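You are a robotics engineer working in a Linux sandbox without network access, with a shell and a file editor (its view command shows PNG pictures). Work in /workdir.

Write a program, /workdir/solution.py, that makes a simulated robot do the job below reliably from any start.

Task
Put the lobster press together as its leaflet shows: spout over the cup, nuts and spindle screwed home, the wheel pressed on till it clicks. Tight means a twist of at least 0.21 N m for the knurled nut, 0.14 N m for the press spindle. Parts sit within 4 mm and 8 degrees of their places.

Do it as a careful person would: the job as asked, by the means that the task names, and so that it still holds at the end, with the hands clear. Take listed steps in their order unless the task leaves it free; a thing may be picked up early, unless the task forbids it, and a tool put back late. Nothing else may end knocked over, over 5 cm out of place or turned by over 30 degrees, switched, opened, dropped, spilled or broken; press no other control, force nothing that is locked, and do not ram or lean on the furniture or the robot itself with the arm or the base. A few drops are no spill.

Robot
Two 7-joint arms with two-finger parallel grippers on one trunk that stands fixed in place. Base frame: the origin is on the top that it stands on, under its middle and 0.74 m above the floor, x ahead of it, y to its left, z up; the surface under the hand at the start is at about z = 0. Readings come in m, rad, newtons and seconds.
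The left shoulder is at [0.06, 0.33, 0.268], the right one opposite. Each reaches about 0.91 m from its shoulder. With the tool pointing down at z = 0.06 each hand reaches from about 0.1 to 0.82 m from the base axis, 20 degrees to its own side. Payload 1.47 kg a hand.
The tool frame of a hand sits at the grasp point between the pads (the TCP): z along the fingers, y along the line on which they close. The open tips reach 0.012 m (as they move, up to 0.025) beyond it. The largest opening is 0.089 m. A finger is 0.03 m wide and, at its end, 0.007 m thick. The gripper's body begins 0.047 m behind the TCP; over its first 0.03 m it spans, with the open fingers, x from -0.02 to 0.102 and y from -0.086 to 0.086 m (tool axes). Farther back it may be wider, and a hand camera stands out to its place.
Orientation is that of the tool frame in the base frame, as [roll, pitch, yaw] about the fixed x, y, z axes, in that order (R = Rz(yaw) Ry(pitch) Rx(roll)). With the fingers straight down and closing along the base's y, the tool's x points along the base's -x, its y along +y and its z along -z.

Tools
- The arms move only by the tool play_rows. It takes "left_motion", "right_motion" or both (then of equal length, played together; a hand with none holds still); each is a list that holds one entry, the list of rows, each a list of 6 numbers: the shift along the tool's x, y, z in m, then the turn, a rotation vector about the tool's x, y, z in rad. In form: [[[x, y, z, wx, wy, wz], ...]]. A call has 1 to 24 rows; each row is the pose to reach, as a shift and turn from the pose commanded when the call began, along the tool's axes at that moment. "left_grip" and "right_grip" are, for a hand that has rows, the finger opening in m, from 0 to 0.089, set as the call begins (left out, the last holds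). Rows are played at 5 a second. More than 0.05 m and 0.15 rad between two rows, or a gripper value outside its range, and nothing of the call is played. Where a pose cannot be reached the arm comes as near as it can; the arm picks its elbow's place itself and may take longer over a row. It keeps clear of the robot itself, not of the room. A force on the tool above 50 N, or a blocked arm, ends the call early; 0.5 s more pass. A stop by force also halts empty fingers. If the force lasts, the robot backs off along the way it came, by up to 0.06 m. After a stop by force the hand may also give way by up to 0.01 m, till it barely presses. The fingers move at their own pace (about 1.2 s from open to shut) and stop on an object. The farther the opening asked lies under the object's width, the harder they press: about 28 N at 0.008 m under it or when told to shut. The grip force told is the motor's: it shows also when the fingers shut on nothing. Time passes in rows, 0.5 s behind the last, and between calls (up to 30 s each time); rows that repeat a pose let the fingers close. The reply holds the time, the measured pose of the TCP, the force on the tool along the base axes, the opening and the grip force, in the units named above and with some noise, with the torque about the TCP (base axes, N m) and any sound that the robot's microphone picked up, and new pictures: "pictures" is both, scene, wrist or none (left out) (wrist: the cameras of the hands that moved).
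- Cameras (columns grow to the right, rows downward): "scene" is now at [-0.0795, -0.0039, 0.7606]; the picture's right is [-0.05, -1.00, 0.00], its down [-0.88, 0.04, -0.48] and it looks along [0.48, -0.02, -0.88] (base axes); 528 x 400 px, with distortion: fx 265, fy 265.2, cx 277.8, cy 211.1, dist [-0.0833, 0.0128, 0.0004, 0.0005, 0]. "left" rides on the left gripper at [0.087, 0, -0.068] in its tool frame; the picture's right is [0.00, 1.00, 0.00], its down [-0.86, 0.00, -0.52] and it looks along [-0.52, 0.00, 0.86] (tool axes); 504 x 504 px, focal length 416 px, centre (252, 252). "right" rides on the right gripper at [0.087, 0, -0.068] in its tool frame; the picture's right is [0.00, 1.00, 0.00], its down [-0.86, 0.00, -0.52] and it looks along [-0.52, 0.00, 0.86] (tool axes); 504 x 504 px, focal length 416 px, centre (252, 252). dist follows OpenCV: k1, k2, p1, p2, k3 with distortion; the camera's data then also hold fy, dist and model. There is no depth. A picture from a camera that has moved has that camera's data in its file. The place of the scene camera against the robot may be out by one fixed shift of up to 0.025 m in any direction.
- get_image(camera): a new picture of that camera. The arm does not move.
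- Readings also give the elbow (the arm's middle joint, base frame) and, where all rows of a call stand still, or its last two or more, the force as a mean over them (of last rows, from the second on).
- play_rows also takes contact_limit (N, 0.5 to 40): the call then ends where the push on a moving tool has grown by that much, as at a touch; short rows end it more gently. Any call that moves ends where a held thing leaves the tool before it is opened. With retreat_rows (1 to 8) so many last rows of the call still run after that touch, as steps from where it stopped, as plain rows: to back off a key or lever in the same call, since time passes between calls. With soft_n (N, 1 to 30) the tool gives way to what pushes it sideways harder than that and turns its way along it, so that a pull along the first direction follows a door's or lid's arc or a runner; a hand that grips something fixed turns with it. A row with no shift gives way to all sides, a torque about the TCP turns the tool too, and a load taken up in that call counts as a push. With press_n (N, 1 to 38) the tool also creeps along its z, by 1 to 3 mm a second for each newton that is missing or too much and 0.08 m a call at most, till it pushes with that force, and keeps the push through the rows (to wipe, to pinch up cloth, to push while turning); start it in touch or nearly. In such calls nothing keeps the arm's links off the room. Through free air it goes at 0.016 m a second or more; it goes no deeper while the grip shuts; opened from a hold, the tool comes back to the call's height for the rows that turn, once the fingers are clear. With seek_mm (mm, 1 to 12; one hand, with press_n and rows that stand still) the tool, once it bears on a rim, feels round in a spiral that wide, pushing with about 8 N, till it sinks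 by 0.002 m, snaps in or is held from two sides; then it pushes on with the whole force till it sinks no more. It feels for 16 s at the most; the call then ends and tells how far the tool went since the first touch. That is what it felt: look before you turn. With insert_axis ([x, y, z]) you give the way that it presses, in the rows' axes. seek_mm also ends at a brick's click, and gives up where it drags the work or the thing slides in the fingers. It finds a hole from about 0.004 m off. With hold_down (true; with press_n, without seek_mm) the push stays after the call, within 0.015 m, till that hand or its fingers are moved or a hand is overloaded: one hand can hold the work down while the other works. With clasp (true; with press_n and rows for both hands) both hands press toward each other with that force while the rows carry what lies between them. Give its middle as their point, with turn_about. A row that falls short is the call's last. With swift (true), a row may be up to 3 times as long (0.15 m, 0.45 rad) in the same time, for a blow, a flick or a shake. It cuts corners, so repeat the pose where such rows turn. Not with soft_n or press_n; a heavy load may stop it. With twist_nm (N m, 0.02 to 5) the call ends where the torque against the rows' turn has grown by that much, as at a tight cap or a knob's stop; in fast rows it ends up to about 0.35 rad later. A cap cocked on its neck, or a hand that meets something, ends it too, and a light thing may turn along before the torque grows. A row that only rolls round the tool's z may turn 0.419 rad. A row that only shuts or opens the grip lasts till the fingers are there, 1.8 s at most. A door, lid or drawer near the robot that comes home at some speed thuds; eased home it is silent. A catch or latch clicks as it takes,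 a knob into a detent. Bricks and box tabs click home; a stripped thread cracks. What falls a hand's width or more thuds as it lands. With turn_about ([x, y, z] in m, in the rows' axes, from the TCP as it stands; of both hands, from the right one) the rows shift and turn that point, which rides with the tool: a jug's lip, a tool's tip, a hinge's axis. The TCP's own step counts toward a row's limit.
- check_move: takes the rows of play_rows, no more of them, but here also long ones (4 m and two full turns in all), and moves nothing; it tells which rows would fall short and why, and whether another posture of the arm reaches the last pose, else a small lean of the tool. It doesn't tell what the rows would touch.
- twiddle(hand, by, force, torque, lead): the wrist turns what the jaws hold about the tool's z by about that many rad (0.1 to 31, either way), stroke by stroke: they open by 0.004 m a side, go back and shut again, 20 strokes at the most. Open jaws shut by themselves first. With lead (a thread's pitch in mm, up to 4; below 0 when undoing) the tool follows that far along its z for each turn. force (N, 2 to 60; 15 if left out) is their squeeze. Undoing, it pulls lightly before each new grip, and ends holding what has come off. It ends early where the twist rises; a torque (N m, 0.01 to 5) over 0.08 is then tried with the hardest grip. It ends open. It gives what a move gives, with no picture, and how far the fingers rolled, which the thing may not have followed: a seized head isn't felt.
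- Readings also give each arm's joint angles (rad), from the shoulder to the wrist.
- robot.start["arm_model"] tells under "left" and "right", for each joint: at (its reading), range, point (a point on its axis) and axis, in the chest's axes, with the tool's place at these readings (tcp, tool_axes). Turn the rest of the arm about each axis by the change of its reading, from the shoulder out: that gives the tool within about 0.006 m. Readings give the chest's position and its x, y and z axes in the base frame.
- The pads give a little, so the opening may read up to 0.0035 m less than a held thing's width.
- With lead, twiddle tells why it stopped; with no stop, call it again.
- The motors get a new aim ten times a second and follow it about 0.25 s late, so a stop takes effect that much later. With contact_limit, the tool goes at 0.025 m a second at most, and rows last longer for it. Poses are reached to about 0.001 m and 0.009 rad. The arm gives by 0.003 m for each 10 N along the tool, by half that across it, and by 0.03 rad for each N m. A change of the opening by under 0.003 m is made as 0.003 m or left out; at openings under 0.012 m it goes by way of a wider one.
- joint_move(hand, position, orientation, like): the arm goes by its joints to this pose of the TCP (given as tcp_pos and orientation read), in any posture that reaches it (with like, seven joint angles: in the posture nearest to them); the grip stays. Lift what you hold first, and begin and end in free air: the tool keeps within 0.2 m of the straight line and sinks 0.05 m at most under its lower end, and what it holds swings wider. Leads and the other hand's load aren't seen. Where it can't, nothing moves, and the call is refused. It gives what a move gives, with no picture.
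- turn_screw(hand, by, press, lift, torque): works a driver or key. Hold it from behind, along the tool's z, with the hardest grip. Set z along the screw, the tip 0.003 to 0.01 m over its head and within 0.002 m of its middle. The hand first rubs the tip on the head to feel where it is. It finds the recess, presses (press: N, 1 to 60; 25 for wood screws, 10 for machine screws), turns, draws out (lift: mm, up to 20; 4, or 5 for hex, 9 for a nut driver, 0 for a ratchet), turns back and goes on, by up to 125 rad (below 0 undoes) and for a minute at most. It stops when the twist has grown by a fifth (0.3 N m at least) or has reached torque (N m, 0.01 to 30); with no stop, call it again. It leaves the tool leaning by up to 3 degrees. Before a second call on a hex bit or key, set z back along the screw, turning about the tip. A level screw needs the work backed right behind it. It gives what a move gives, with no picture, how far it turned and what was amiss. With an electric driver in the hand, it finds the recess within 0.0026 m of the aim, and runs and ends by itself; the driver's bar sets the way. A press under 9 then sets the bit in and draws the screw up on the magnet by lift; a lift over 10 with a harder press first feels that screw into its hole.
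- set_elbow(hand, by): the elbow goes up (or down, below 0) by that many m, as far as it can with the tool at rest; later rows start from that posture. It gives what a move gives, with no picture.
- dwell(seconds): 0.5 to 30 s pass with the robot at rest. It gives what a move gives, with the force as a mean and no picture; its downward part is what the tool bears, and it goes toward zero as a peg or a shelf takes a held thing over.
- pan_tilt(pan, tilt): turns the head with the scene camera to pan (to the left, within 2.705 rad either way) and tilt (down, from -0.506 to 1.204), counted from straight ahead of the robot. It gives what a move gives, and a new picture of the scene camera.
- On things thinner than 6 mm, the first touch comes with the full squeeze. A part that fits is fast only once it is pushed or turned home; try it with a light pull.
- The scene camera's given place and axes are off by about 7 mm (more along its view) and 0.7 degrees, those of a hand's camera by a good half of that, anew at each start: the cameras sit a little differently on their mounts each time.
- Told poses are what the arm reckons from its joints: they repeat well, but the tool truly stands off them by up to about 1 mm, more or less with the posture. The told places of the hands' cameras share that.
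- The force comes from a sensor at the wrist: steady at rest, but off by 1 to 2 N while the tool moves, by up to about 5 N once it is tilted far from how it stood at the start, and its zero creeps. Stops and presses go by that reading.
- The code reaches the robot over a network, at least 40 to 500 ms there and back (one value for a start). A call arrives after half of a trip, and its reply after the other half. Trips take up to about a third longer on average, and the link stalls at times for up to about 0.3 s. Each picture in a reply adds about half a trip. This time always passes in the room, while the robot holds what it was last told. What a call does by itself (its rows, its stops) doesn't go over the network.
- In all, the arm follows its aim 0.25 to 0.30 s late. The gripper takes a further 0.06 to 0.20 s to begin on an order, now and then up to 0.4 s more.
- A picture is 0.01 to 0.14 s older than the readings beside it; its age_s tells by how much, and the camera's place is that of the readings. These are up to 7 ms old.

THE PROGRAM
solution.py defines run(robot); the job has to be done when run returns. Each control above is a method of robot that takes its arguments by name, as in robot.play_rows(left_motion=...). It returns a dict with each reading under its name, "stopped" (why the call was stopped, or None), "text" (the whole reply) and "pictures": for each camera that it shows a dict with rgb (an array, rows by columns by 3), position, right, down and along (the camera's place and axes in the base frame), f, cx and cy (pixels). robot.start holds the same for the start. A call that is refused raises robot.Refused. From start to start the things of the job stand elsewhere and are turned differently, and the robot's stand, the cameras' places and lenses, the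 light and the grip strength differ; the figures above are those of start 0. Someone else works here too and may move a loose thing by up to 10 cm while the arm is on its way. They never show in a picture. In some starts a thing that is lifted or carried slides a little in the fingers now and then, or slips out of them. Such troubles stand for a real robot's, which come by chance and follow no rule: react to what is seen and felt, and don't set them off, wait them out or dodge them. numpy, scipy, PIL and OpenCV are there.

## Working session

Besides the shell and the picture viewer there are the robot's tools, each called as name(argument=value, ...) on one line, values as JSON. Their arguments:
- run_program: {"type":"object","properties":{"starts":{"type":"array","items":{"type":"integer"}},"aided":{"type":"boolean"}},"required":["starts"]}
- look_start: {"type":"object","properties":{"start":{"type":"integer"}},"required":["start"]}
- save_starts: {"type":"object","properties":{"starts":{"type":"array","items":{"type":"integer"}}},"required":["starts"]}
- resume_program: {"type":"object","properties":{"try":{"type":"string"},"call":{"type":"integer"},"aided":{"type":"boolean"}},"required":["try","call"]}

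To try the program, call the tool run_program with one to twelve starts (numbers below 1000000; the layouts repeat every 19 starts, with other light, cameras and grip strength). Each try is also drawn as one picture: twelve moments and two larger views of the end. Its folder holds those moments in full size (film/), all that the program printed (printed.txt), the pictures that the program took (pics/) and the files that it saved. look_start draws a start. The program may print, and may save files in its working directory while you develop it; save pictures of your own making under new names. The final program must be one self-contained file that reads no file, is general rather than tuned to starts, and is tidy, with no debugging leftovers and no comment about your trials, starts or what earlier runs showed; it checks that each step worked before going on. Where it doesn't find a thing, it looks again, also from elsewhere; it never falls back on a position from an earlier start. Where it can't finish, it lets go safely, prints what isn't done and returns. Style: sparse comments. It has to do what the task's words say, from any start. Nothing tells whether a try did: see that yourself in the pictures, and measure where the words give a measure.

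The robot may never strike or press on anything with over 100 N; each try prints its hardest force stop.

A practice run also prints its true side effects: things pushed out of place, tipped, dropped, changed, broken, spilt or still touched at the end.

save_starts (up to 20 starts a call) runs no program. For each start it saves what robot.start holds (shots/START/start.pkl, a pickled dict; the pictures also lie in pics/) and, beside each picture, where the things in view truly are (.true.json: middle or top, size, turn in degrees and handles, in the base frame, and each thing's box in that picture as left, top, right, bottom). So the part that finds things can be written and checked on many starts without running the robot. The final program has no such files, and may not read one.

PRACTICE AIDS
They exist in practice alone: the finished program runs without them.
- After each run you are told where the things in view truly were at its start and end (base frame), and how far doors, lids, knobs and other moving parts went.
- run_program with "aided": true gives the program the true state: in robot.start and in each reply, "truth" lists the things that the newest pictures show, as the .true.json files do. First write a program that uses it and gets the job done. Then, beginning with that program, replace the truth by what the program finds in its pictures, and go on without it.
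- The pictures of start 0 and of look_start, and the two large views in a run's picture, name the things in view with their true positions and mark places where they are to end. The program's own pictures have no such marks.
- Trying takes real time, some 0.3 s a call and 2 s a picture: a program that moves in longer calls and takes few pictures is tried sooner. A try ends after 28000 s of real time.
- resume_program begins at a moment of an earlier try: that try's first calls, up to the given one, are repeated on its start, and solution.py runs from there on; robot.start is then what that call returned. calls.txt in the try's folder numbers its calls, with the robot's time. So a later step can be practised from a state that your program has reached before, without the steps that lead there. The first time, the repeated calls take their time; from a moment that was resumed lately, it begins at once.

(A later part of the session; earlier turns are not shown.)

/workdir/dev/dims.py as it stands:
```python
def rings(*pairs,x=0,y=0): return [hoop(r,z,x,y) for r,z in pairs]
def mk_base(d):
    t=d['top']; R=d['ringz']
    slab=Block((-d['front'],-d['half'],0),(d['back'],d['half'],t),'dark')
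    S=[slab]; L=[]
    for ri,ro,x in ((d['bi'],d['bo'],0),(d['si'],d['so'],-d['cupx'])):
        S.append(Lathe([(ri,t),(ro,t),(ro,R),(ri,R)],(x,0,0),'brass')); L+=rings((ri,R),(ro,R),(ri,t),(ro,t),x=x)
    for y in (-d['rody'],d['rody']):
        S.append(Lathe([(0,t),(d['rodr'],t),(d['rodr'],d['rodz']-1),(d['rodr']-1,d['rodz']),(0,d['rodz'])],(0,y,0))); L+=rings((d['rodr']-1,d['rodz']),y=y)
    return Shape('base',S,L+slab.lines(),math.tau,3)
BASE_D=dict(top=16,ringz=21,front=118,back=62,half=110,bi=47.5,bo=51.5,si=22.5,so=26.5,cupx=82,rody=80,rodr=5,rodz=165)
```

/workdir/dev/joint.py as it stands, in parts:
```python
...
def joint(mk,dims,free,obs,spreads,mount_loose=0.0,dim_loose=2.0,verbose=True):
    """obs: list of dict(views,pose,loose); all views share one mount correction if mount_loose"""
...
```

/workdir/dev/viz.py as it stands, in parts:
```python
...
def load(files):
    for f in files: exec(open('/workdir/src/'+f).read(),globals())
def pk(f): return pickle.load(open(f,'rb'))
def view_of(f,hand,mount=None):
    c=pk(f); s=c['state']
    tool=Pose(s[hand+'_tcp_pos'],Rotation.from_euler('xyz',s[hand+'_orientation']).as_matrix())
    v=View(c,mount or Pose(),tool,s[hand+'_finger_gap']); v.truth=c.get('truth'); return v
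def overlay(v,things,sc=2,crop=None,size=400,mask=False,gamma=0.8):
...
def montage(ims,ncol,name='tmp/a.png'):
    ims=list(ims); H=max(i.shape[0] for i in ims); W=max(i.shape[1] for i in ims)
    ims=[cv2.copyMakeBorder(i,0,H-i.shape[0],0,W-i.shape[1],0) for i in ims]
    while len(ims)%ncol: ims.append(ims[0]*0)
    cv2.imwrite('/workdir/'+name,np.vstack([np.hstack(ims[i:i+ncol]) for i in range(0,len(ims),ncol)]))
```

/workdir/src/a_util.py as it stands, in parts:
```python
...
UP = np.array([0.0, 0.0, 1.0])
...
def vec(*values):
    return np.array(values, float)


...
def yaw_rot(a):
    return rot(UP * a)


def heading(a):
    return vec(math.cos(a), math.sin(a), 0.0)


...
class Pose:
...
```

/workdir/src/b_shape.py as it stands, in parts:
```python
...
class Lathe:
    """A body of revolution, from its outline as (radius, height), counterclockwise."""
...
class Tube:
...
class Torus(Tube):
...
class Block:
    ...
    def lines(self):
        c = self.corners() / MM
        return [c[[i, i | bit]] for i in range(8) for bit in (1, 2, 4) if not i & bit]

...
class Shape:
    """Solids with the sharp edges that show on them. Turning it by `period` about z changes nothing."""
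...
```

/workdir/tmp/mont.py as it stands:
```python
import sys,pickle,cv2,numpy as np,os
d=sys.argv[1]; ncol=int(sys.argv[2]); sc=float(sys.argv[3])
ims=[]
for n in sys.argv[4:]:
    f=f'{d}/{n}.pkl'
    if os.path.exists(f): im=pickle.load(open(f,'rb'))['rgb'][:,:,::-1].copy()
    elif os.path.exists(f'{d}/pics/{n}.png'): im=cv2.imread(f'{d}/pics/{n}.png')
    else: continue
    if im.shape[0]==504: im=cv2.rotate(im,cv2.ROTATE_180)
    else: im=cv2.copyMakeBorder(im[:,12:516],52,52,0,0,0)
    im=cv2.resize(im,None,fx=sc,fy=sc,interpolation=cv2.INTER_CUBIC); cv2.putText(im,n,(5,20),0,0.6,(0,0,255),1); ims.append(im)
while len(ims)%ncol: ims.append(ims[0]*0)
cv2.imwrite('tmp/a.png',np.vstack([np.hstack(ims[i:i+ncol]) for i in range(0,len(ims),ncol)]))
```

View /workdir/tmp/a.png

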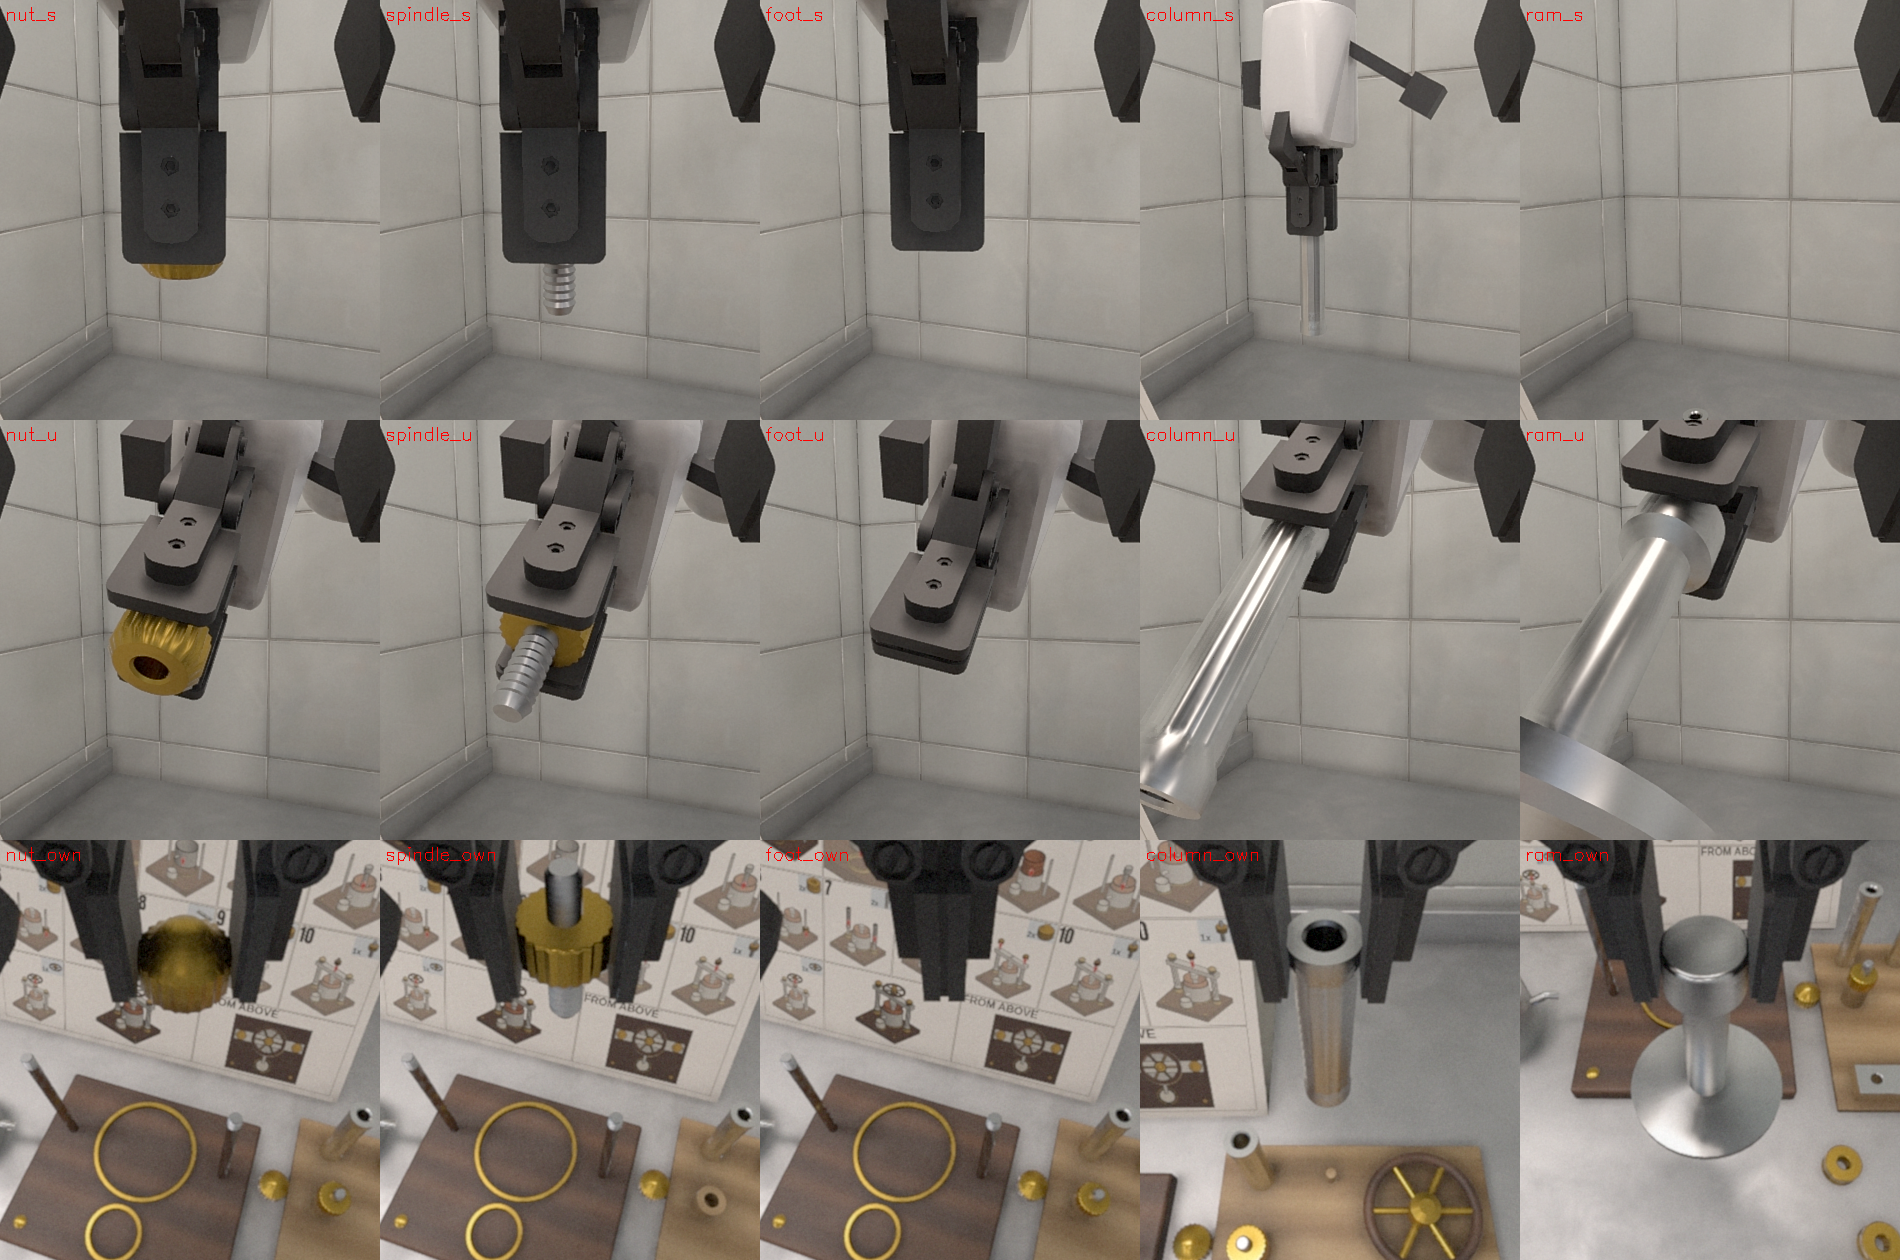

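```bash
cd /workdir && python tmp/mont.py runs/004_start1 3 1.3 leaf0 leaf1 leaf2; cp tmp/a.png tmp/b.png; python tmp/mont.py runs/003_start1 3 1.2 leaf0 leaf1 leaf2 leaf3 leaf4 leaf5 leaf6 leaf7 leaf8; cat runs/007_start4/printed.txt | cut -c1-200 | head -60
```

```text
<class 'list'> 15
pot [0.34003308 0.17950398 0.14662412]
pot [0.36162852 0.13671221 0.17181081]
jm left 0.031842814947207754 None
basket [0.46521175 0.34145193 0.15353367]
jm left 0.04247499172596436 None
basket [0.52262369 0.32369234 0.17501663]
jm left 0.04200000000000045 None
cup [0.11803035 0.15688451 0.0907965 ]
jm left 0.07748593164455908 None
jm left 0.031328058477208154 None
jm right 0.03878853256664139 None
knurled nut t 70.5 [0.2886, -0.4565, 0.0322] [-3.138, 0.004, -3.14] F [0.0, -0.2, -0.1] T [0.01, 0.01, -0.02] gap 0.0408 0.2 J [-0.539, -0.241, 0.042, 2.988, 0.023, 0.391, 2.62] STOP None
knurled nut t 71.8 [0.2887, -0.4568, 0.0324] [-3.138, 0.004, -3.14] F [0.2, -0.3, 0.5] T [-0.03, 0.01, -0.01] gap 0.0289 28.1 J [-0.539, -0.243, 0.042, 2.988, 0.023, 0.389, 2.62] STOP None
knurled nut t 73.8 [0.2891, -0.4578, 0.2992] [3.14, 0.002, -3.14] F [-0.1, 0.0, -0.8] T [0.0, -0.02, -0.01] gap 0.0289 27.9 J [-0.522, -0.759, 0.007, 2.47, 0.007, 1.433, 2.623] STOP None
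jm right 0.043192603522682615 None
knurled nut t 102.3 [0.2885, -0.4568, 0.0323] [-3.14, 0.0, -3.138] F [-0.1, 0.4, 0.5] T [-0.01, -0.04, 0.0] gap 0.0289 28.1 J [-0.559, -0.241, 0.063, 2.985, 0.035, 0.398, 2.609] STOP None
jm right 0.034329464854325364 None
press spindle t 116.6 [0.3872, -0.2278, 0.0565] [3.14, 0.002, 3.142] F [0.3, -0.1, 0.4] T [0.01, 0.05, -0.01] gap 0.0412 0.0 J [0.353, -0.072, -0.051, 2.702, -0.005, 0.51, -2.836] STOP None
press spindle t 118.0 [0.3871, -0.2279, 0.0565] [3.142, 0.002, 3.142] F [0.2, -1.1, 0.8] T [0.01, 0.03, -0.01] gap 0.0276 28.0 J [0.351, -0.072, -0.051, 2.702, -0.007, 0.51, -2.834] STOP None
press spindle t 120.1 [0.3872, -0.2285, 0.2999] [3.142, 0.0, 3.142] F [0.2, 0.1, -0.9] T [-0.02, 0.04, -0.01] gap 0.0276 28.1 J [0.318, -0.466, -0.014, 2.278, -0.005, 1.328, -2.834] STOP None
press spindle t 132.1 [0.3873, -0.2285, 0.0571] [-3.14, 0.005, -3.139] F [0.0, 0.3, -1.0] T [0.03, -0.01, -0.01] gap 0.0276 27.4 J [0.346, -0.075, -0.045, 2.705, -0.014, 0.508, -2.831] STOP None
column foot t 145.6 [0.1449, -0.2067, 0.2152] [3.134, 0.009, 3.133] F [0.0, 0.1, 0.1] T [-0.03, 0.01, -0.02] gap 0.0436 0.1 J [0.918, -1.335, 0.038, 2.916, 0.033, 1.548, -2.208] STOP stopped in row 1 
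column foot t 147.2 [0.1449, -0.2067, 0.2152] [3.133, 0.009, 3.133] F [0.1, 0.2, 0.2] T [-0.03, 0.02, -0.02] gap 0.0 23.2 J [0.918, -1.335, 0.037, 2.916, 0.033, 1.548, -2.206] STOP None
column foot t 148.4 [0.1446, -0.207, 0.3006] [3.136, 0.002, 3.141] F [-0.1, 0.1, 0.4] T [-0.02, 0.0, -0.02] gap 0.0 22.6 J [0.925, -1.21, 0.019, 2.634, 0.019, 1.712, -2.206] STOP None
refused right [np.float64(0.1449), np.float64(-0.2067), 0.3] it found no way there; nothing moved
column foot t 157.7 [0.3009, -0.1318, 0.3361] [3.121, -0.017, -2.994] F [0.7, 0.1, 0.2] T [-0.03, 0.05, -0.02] gap 0.0 22.2 J [1.129, -0.604, -0.332, 2.239, -0.159, 1.482, -2.419] STOP stopped in row 
refused right [0.446, -0.288, 0.25] it found no way there; nothing moved
fluted column t 166.1 [0.445, -0.2879, 0.1199] [3.139, 0.002, 3.136] F [0.6, -0.1, 0.2] T [0.0, 0.1, -0.01] gap 0.0341 0.1 J [1.063, -0.182, -0.955, 2.496, -0.213, 0.763, -2.864] STOP None
fluted column t 167.7 [0.445, -0.288, 0.12] [3.139, 0.002, 3.136] F [0.2, -0.2, 0.0] T [-0.01, 0.05, -0.01] gap 0.022 27.8 J [1.063, -0.182, -0.955, 2.496, -0.213, 0.763, -2.864] STOP None
fluted column t 169.2 [0.4456, -0.2867, 0.2995] [3.14, -0.004, -3.14] F [0.3, 0.1, -2.0] T [-0.02, 0.05, -0.02] gap 0.022 27.4 J [1.009, -0.44, -0.745, 2.135, -0.297, 1.353, -2.761] STOP None
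refused right [ 0.36 -0.1   0.36] it found no way there; nothing moved
fluted column t 181.4 [0.4458, -0.2875, 0.1203] [3.141, -0.005, -3.142] F [0.4, 0.1, -1.7] T [-0.03, 0.07, -0.02] gap 0.022 28.4 J [0.36, -0.105, -0.251, 2.491, -0.037, 0.757, -3.005] STOP None
refused right [0.19, -0.07, 0.25] it found no way there; nothing moved
press ram t 190.3 [0.1897, -0.0692, 0.112] [3.14, 0.002, 3.141] F [0.4, 0.2, 0.1] T [-0.04, 0.06, -0.01] gap 0.0364 0.1 J [0.689, -0.476, 0.456, 2.817, 0.29, 0.778, -2.251] STOP None
press ram t 191.7 [0.1895, -0.0696, 0.1129] [3.141, 0.002, 3.141] F [-0.1, -0.4, 0.4] T [-0.02, 0.01, -0.01] gap 0.0276 28.2 J [0.689, -0.48, 0.454, 2.815, 0.29, 0.784, -2.251] STOP None
press ram t 193.3 [0.1903, -0.0703, 0.2993] [3.141, 0.0, 3.141] F [0.1, 0.0, -1.9] T [-0.01, 0.03, -0.02] gap 0.0276 28.2 J [0.67, -0.695, 0.318, 2.402, 0.204, 1.414, -2.257] STOP None
refused right [ 0.36 -0.1   0.36] it found no way there; nothing moved
press ram t 204.2 [0.1896, -0.0695, 0.1135] [-3.142, 0.003, -3.141] F [0.3, 0.0, -1.0] T [-0.02, 0.02, 0.0] gap 0.0276 28.2 J [1.105, -0.44, 0.007, 2.822, 0.0, 0.757, -2.03] STOP None
jm right 0.03352319586360236 None
press bridge t 216.1 [0.2798, -0.3084, 0.0413] [3.141, 0.0, -1.576] F [0.3, 0.0, 0.3] T [-0.01, 0.05, -0.01] gap 0.042 0.0 J [0.066, -0.469, 0.051, 3.117, 0.047, 0.492, 1.646] STOP None
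press bridge t 217.4 [0.2798, -0.3084, 0.0411] [3.141, 0.0, -1.576] F [-0.1, 0.1, 1.3] T [0.07, 0.0, 0.14] gap 0.03 28.0 J [0.066, -0.469, 0.051, 3.119, 0.047, 0.492, 1.646] STOP None
press bridge t 219.6 [0.278, -0.3085, 0.3002] [-3.138, -0.002, -1.567] F [0.2, -0.2, -2.6] T [0.02, 0.03, -0.02] gap 0.03 28.0 J [0.066, -0.93, 0.021, 2.546, 0.016, 1.52, 1.646] STOP None
refused right [ 0.36 -0.1   0.36] it found no way there; nothing moved
press bridge t 232.8 [0.2792, -0.3081, 0.0453] [-3.14, 0.004, -1.576] F [0.1, 0.1, -2.5] T [-0.02, 0.02, -0.01] gap 0.03 27.7 J [-0.161, -0.517, 0.394, 3.107, 0.379, 0.546, 1.435] STOP stopped in row 
hand wheel t 242.9 [0.4182, -0.3626, 0.0501] [-3.14, -0.002, 3.141] F [0.2, -0.1, 0.1] T [0.01, 0.03, -0.01] gap 0.0316 0.0 J [-0.358, 0.0, 0.267, 2.644, -0.005, 0.499, 3.054] STOP None
hand wheel t 244.1 [0.4181, -0.3627, 0.0502] [-3.14, -0.002, 3.141] F [0.0, -0.6, 0.4] T [0.01, 0.01, -0.01] gap 0.0241 27.9 J [-0.358, -0.002, 0.267, 2.644, -0.005, 0.499, 3.054] STOP None
hand wheel t 246.2 [0.4172, -0.3622, 0.3006] [-3.14, -0.002, 3.141] F [0.1, -0.1, -0.5] T [0.0, 0.01, -0.02] gap 0.0241 27.9 J [-0.351, -0.419, 0.216, 2.231, 0.087, 1.325, 2.967] STOP None
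jm right 0.44229391983701527 stopped (right hand): the held thing left the tool; the commanded pose is now the measured one
hand wheel t 265.6 [0.4169, -0.3625, 0.0509] [3.14, -0.002, -3.142] F [-0.1, -0.2, 0.5] T [0.02, -0.01, 0.0] gap 0.0 22.7 J [1.426, -0.113, -1.55, 2.642, -0.229, 0.515, -3.065] STOP None
```

View /workdir/tmp/b.png

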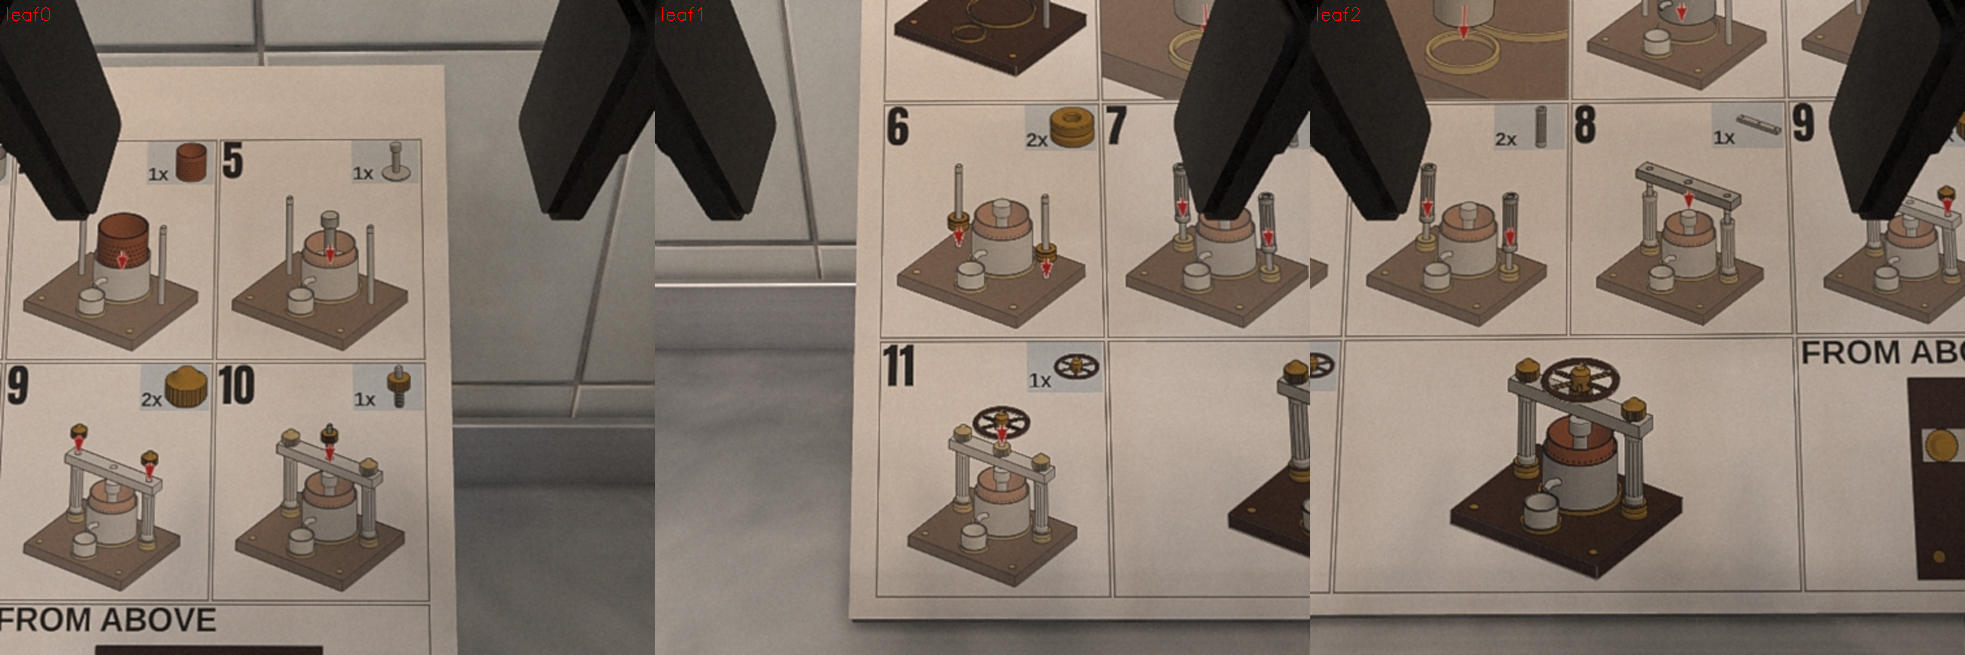

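```bash
cd /workdir && cat >> dev/dims.py <<'E'
BASE_D=dict(top=16,ringz=22.8,front=117,back=61,half=107,bi=47.1,bo=50.85,si=21.45,so=25.1,cupx=81.8,rody=80,rodr=4.7,rodz=165)
def mk_vessel(name,extra=lambda d:[],period=0.0,step=3):
    def mk(d):
        r,h,w,f,r0=d['r'],d['h'],d['w'],d['f'],d['r0']
        S=[Lathe([(0,0),(r0,0),(r,h),(r-w,h),(r0-w,f),(0,f)])]+extra(d)
        return Shape(name,S,rings((r,h),(r-w,h),(r0,0),(r0-w,f)),period,step)
    return mk
mk_cup=mk_vessel('cup',step=2); CUP_D=dict(r=21,h=31,w=2,f=2,r0=19)
mk_basket=mk_vessel('basket'); BASKET_D=dict(r=41,h=82,w=2.5,f=3,r0=41)
mk_pot=mk_vessel('pot',lambda d:[Tube([(d['r']-1,0,d['z0']),(d['x1'],0,d['z1']),(d['x2'],0,d['z2'])],d['sr'])],math.tau); POT_D=dict(r=46,h=66,w=3,f=3,r0=46,z0=45,x1=62,z1=47,x2=74,z2=41,sr=4)
def mk_ram(d):
    r,t,s,k,k0,h=d['r'],d['t'],d['s'],d['k'],d['k0'],d['h']
    return Shape('ram',[Lathe([(0,0),(r,0),(r,t),(s,t),(s,k0),(k-1.5,k0),(k,k0+1.5),(k,h-1.5),(k-1.5,h),(0,h)])],rings((r,0),(r,t),(k,k0+1.5),(k-.7,h-.7)),0,2.5)
RAM_D=dict(r=36.5,t=6,s=8,k=14,k0=80,h=98)
def mk_foot(d):
    r,h,b,c=d['r'],d['h'],d['b'],d['c']
    return Shape('foot',[Lathe([(b,0),(r,0),(r,h),(c,h),(b,h-1.5)],stuff='brass')],rings((r,0),(r,h),(c,h),(r,d['g'])),0,1.5)
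FOOT_D=dict(r=16,h=18,b=5.5,c=6.5,g=9)
def mk_column(d):
    r,h,b,c,m,e=d['r'],d['h'],d['b'],d['c'],d['m'],d['e']
    return Shape('column',[Lathe([(b,0),(r,0),(r,e),(m,e+1),(m,h-e-1),(r,h-e),(r,h),(c,h),(b,h-1.5)])],rings((r,0),(r,h),(c,h)),0,2)
COL_D=dict(r=11,h=100,b=5.5,c=6.5,m=10,e=6)
def mk_nut(d):
    r,r0,a,b,t,h=d['r'],d['r0'],d['a'],d['b'],d['t'],d['h']
    return Shape('nut',[Lathe([(0,0),(r0,0),(r,a),(r,b),(t,h),(0,h)],stuff='brass')],rings((r0,0),(r,b),(d['hole'],0)),0,1.5)
NUT_D=dict(r=14.5,r0=12,a=3,b=17,t=4,h=25,hole=5.5)
def mk_spindle(d):
    s,a,b,r,p,h=d['s'],d['a'],d['b'],d['r'],d['p'],d['h']
    return Shape('spindle',[Lathe([(0,0),(d['t'],0),(s,3),(s,a),(0,a)]),Lathe([(0,a),(r,a),(r,b),(0,b)],stuff='brass'),Lathe([(0,b),(p,b),(p,h-1),(p-1,h),(0,h)])],rings((d['t'],0),(r,a),(r,b),(p-1,h)),0,1.5)
SP_D=dict(s=5.5,t=4,a=28,b=42,r=14,p=4.5,h=58)
def mk_wheel(d):
    R,z,w,r,b,t,h=d['R'],d['z'],d['w'],d['r'],d['b'],d['t'],d['h']
    S=[Torus(R,z,w,'dark'),Lathe([(0,0),(r,0),(r,b),(t,h),(0,h)],stuff='brass')]
    S+=[Tube([heading(k*math.pi/3)*r+UP*z,heading(k*math.pi/3)*(R-w)+UP*z],d['s'],'brass') for k in range(6)]
    return Shape('wheel',S,rings((r,b),(r,0)),math.pi/3,2.5)
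WH_D=dict(R=46.5,z=11,w=5,r=12,b=20,t=4,h=27,s=2.2)
def mk_bridge(d):
    L,W,H=d['L'],d['W'],d['H']; bar=Block((-L,-W,0),(L,W,H)); S=[bar]; Ls=bar.lines()
    for x,r in ((-d['x'],d['e']),(0,d['m']),(d['x'],d['e'])):
        S.append(Lathe([(0,-2),(r,-2),(r,H+2),(0,H+2)],(x,0,0),hole=True)); Ls+=rings((r,H),(r,0),x=x)
    return Shape('bridge',S,Ls,math.pi,2.5)
BR_D=dict(L=98,W=15,H=18,x=80,e=5.5,m=6.5)
E
cat > tmp/c2.py <<'E'
exec(open('dev/viz.py').read()); load(['a_util.py','b_shape.py','c_vision.py']); exec(open('dev/dims.py').read()); exec(open('dev/joint.py').read())
T=json.load(open('shots/4/pics/000_scene.true.json'))['things']
for t in T: print(t['name'],t['centre'],t['size'],t['yaw'],t['tilt'],t['foot_top_z'])
MR=pk('tmp/mountR4b.pkl')
V=[view_of(f'runs/007_start4/{n}.pkl','left') for n in ['pot0','pot1']]
base=Pose([0.3851,-0.0462,0])
d,th,M=joint(mk_base,BASE_D,[],[dict(views=V,pose=base,loose=vec(.0007,.0007,.0005,1e-5,1e-5,1e-5))],[6,5,4,3,2,1.5,1.5,1.2,1.2,1,1,1,0.8,0.8],1,3)
pickle.dump(M,open('tmp/mountL4.pkl','wb'))
P=[t for t in T if t['name']=='juice pot'][0]
pot=Pose(P['centre'][:2]+[0],yaw_rot(math.radians(P['yaw']-90)))
d,tp,_=joint(mk_pot,POT_D,[],[dict(views=V,pose=pot,loose=vec(.002,.002,1e-5,1e-5,1e-5,.05))],[3,2,1.5],0,3)
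montage([overlay(v,th+tp,sc=1.8) for v in V],2)
E
python tmp/c2.py
```

```text
juice pot [0.351, 0.14, 0.033] [0.092, 0.122, 0.066] 13.0 0 [0.0, 0.066]
strainer basket [0.499, 0.331, 0.041] [0.082, 0.082, 0.082] 79.0 0 [0.0, 0.082]
press ram [0.19, -0.07, 0.049] [0.073, 0.073, 0.098] -10.0 0 [0.0, 0.098]
sauce cup [0.118, 0.195, 0.016] [0.042, 0.042, 0.031] 47.0 0 [0.0, 0.031]
column foot [0.203, -0.187, 0.009] [0.032, 0.032, 0.018] 35.0 0 [0.0, 0.018]
fluted column [0.446, -0.228, 0.058] [0.022, 0.022, 0.1] -90.0 0 [0.008, 0.108]
column foot [0.14, -0.208, 0.009] [0.032, 0.032, 0.018] -113.0 0 [0.0, 0.018]
fluted column [0.446, -0.288, 0.058] [0.022, 0.022, 0.1] -90.0 0 [0.008, 0.108]
press bridge [0.28, -0.308, 0.017] [0.196, 0.03, 0.018] -90.0 0 [0.008, 0.026]
knurled nut [0.393, -0.178, 0.013] [0.029, 0.029, 0.025] -76.0 0 [0.0, 0.025]
knurled nut [0.289, -0.457, 0.013] [0.029, 0.029, 0.025] 94.0 0 [0.0, 0.025]
press spindle [0.388, -0.228, 0.038] [0.028, 0.028, 0.058] -90.0 0 [0.009, 0.067]
hand wheel [0.418, -0.363, 0.022] [0.103, 0.103, 0.027] -90.0 0 [0.008, 0.035]
lobster press leaflet [0.596, -0.016, 0.133] [0.42, 0.193, 0.265] -89.0 0 [0.0, 0.265]
parts board [0.366, -0.308, 0.019] [0.23, 0.22, 0.038] -90.0 0 [0.0, 0.038]
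base 
mount [-0.0055  0.0007  0.0019  0.0143  0.0007  0.0097] [0.0005 0.0006 0.0005 0.0013 0.0012 0.001 ]
  [([0.3847, -0.0465, 0.0002], np.float64(0.69))]
pot 
  [([0.3505, 0.142, 0.0], np.float64(0.19))]
```

View /workdir/tmp/a.png

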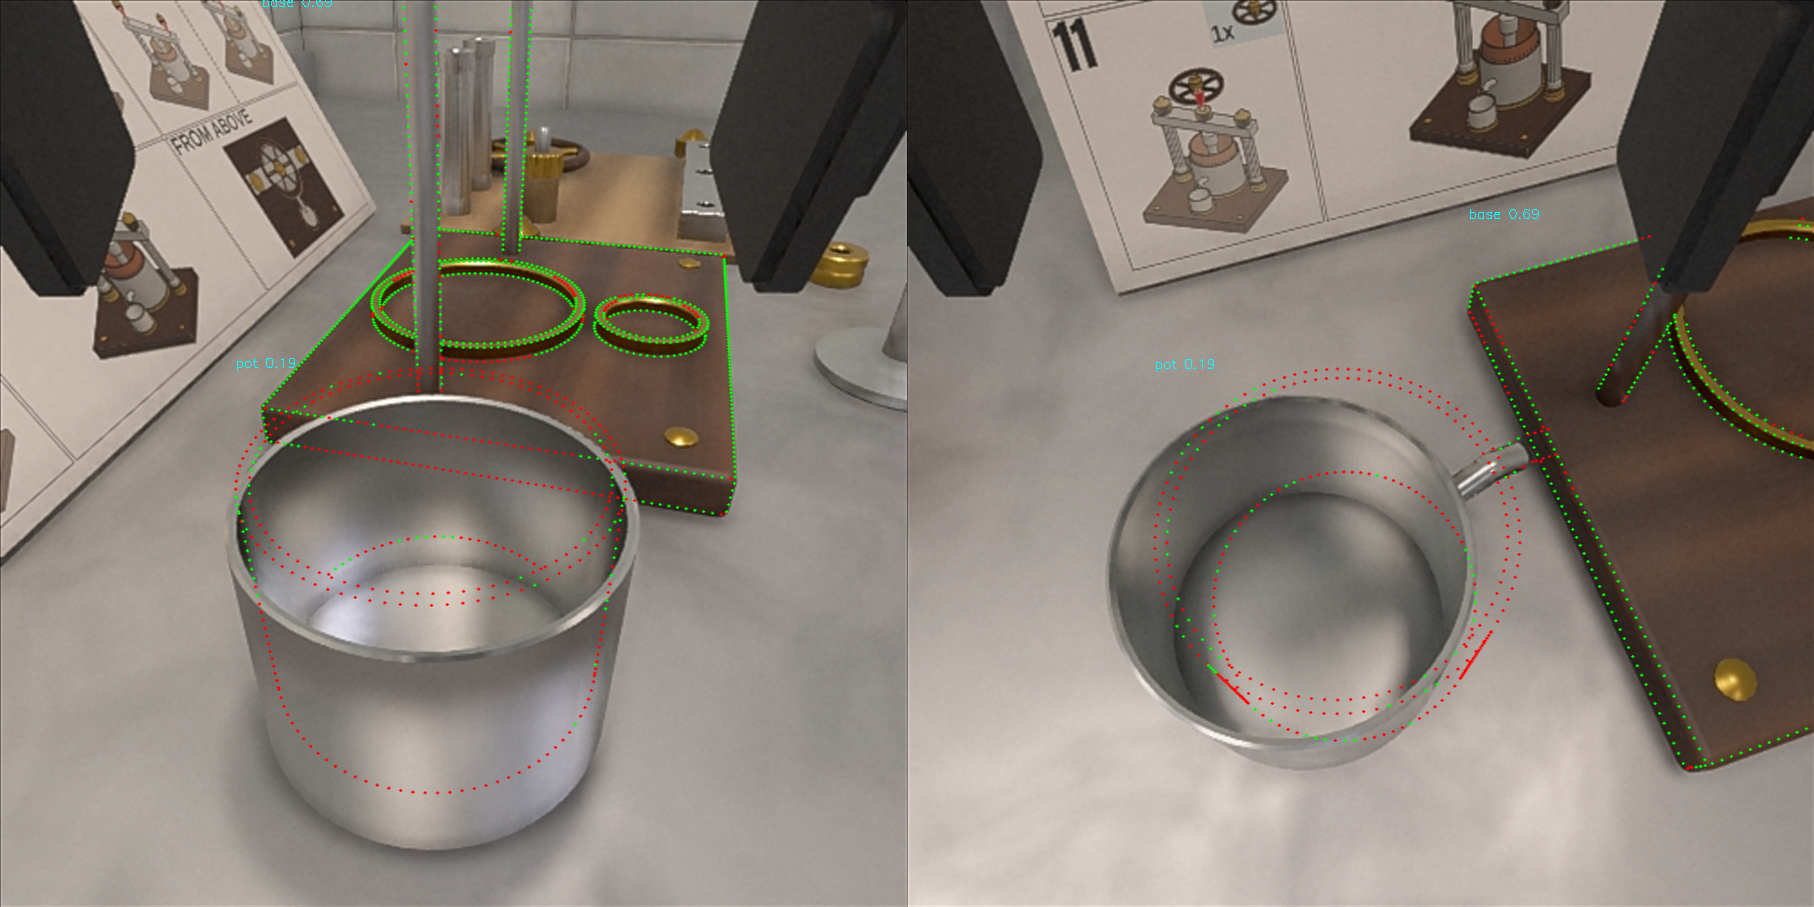

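```bash
cd /workdir && cat > tmp/c2.py <<'E'
exec(open('dev/viz.py').read()); load(['a_util.py','b_shape.py','c_vision.py']); exec(open('dev/dims.py').read()); exec(open('dev/joint.py').read())
MR=pk('tmp/mountR4b.pkl'); ML=pk('tmp/mountL4.pkl')
L=lambda *N:[view_of(f'runs/007_start4/{n}.pkl','left',ML) for n in N]
R=lambda *N:[view_of(f'runs/007_start4/{n}.pkl','right',MR) for n in N]
FL=vec(.002,.002,1e-5,1e-5,1e-5,.05)
ims=[]
def do(mk,D,free,V,pose,loose=FL,show=4):
    d,t,_=joint(mk,D,[],[dict(views=V,pose=pose,loose=loose)],[5,4,3,2],0,3,False)
    d,t,_=joint(mk,D,free,[dict(views=V,pose=t[0].pose,loose=loose)],[3,2.5,2,2,1.5,1.5,1.2,1.2,1,1,1],0,2)
    ims.extend(overlay(v,t,crop=t[0],size=480) for v in V[:show])
a=math.radians(13-90)
do(mk_pot,POT_D,['r','h','w','f','r0','z1','z2','x2','sr'],L('pot0','pot1')+R('baseR0','baseR1','baseR2','ram_top'),Pose(vec(.351,.14,0)-0.015*heading(a),yaw_rot(a)))
do(mk_basket,BASKET_D,list(BASKET_D),L('basket2','basket3'),Pose([.499,.331,0]))
do(mk_cup,CUP_D,list(CUP_D),L('cup4'),Pose([.118,.195,0]))
do(mk_ram,RAM_D,list(RAM_D),R('ram_top')+L('pot0')+R('baseR1','baseR2','baseR3'),Pose([.19,-.07,0]),show=5)
montage(ims,4)
E
python tmp/c2.py
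```

```text
pot r=44.09(0.06), h=64.25(0.10), w=0.49(0.08), f=-1.37(0.31), r0=46.38(0.08), z1=45.87(0.90), z2=43.19(1.20), x2=74.46(1.97), sr=2.02(0.19)
  [([0.3466, 0.1545, -0.0], np.float64(0.54))]
basket r=41.09(0.09), h=81.61(0.16), w=2.52(0.10), f=3.33(0.66), r0=41.07(0.14)
  [([0.4984, 0.3313, 0.0], np.float64(0.77))]
cup r=21.37(0.22), h=29.85(1.26), w=2.43(0.14), f=3.11(1.60), r0=20.24(0.26)
  [([0.1173, 0.1962, -0.0], np.float64(0.83))]
ram r=36.37(0.09), t=4.04(0.29), s=8.61(0.18), k=13.99(0.13), k0=76.82(0.58), h=95.53(0.46)
  [([0.189, -0.0704, -0.0], np.float64(0.68))]
```

View /workdir/tmp/a.png

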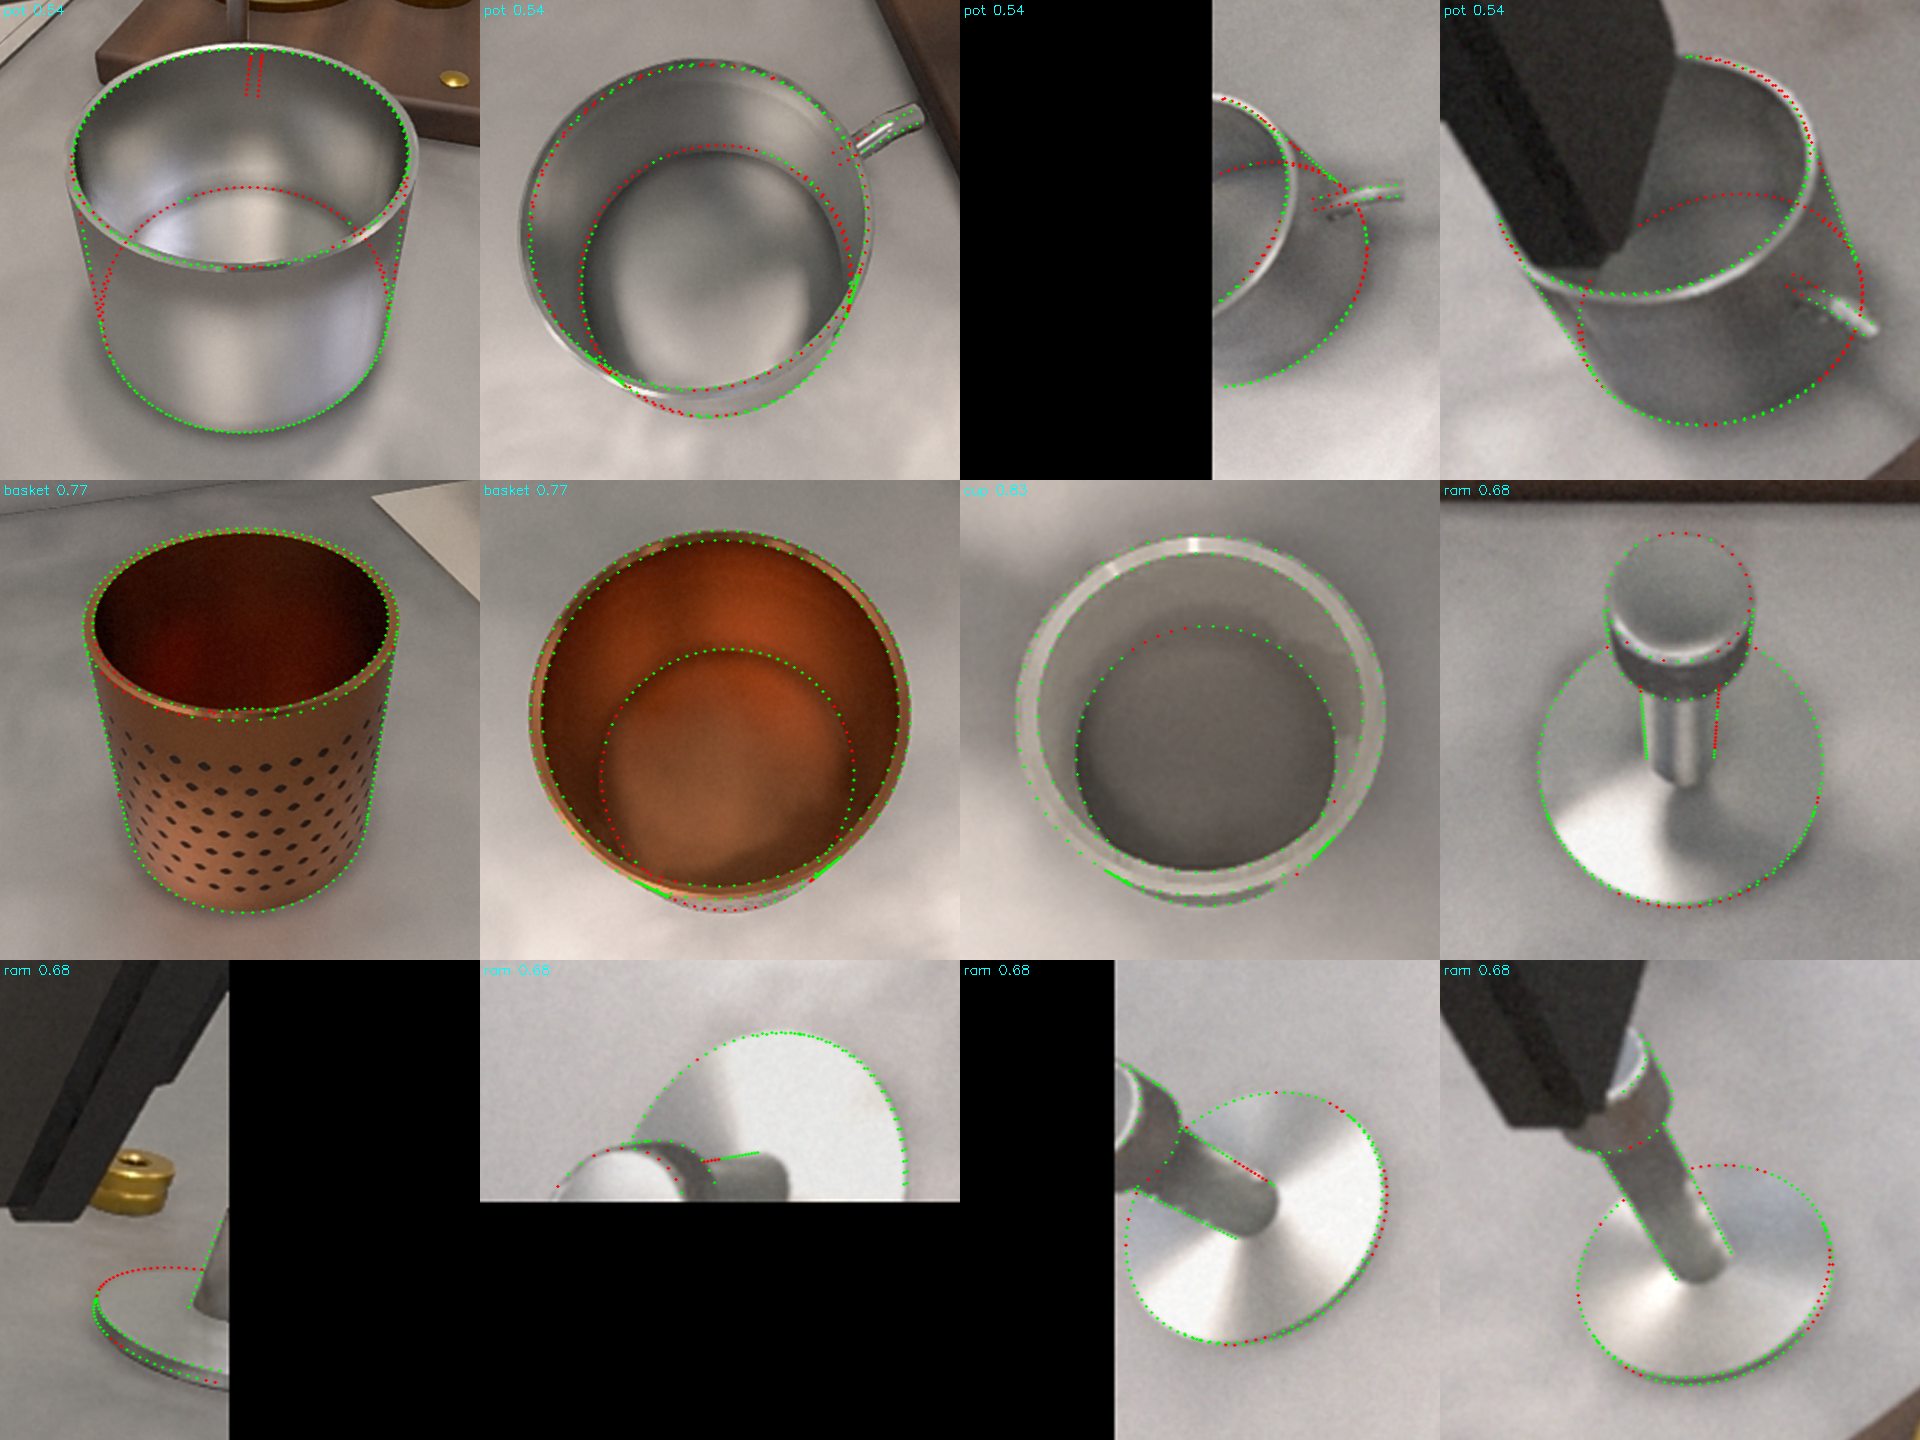

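```bash
cd /workdir && cat > tmp/c2.py <<'E'
exec(open('dev/viz.py').read()); load(['a_util.py','b_shape.py','c_vision.py']); exec(open('dev/dims.py').read()); exec(open('dev/joint.py').read())
MR=pk('tmp/mountR4b.pkl'); ML=pk('tmp/mountL4.pkl')
L=lambda *N:[view_of(f'runs/007_start4/{n}.pkl','left',ML) for n in N]
R=lambda *N:[view_of(f'runs/007_start4/{n}.pkl','right',MR) for n in N]
FL=vec(.002,.002,1e-5,1e-5,1e-5,.05)
ims=[]
def do(mk,D,free,V,pose,loose=FL,show=4,sp=[1.5,1.5,1.2,1.2,1,1,1]):
    d,t,_=joint(mk,D,[],[dict(views=V,pose=pose,loose=loose)],[4,3,2,1.5],0,3,False)
    d,t,_=joint(mk,D,free,[dict(views=V,pose=t[0].pose,loose=loose)],sp,0,1.5)
    ims.extend(overlay(v,t,crop=t[0],size=400) for v in V[:show])
a=math.radians(13-90)
do(mk_pot,dict(POT_D,r=46.3,r0=46.3,w=2.5,h=65.5),['r','h','w','f','r0','z1','z2','x2','sr'],L('pot0','pot1')+R('baseR0','baseR1','baseR2','ram_top'),Pose(vec(.3466,.1545,0),yaw_rot(a)),sp=[1,1,1,.8,.8],show=2)
do(mk_foot,FOOT_D,list(FOOT_D),R('ram_top','foot_top','bridge_top','ram_own')+L('pot0'),Pose([.203,-.187,0]),show=3)
do(mk_column,COL_D,list(COL_D),R('spindle_top','column_top','wheel_top','column_own')+L('pot0'),Pose([.446,-.228,0.008]),show=5)
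do(mk_wheel,WH_D,list(WH_D),R('wheel_top','column_top','spindle_top','nut_top')+L('pot0'),Pose([.418,-.363,0.008],yaw_rot(math.pi/2)),show=5,sp=[3,3,2,2,1.5,1.5,1.2,1,1])
do(mk_bridge,BR_D,list(BR_D),R('bridge_top','nut_top','baseR2','ram_top')+L('pot0'),Pose([.28,-.308,0.008],yaw_rot(math.pi/2)),show=5)
montage(ims,5)
E
python tmp/c2.py
```

```text
pot r=45.94(0.05), h=65.15(0.08), w=2.57(0.08), f=1.56(0.30), r0=46.22(0.08), z1=45.93(0.74), z2=42.36(1.03), x2=74.42(1.46), sr=2.15(0.16)
  [([0.3464, 0.1548, -0.0], np.float64(0.61))]
foot r=15.61(0.12), h=14.92(0.38), b=5.50(1.50), c=5.79(0.26), g=8.10(0.63)
  [([0.2018, -0.1867, -0.0], np.float64(0.72))]
column r=11.41(0.12), h=96.48(0.22), b=5.50(1.50), c=5.94(0.18), m=10.27(0.11), e=6.00(1.50)
  [([0.4448, -0.2285, 0.008], np.float64(0.56))]
wheel R=45.25(0.06), z=6.11(0.16), w=3.10(0.05), r=11.91(0.12), b=18.71(0.35), t=4.09(1.42), h=27.09(1.42), s=1.58(0.07)
  [([0.4169, -0.3629, 0.008], np.float64(0.53))]
bridge L=98.28(0.18), W=14.93(0.07), H=14.86(0.21), x=79.91(0.21), e=5.50(0.13), m=6.71(0.27)
  [([0.2788, -0.308, 0.008], np.float64(0.75))]
```

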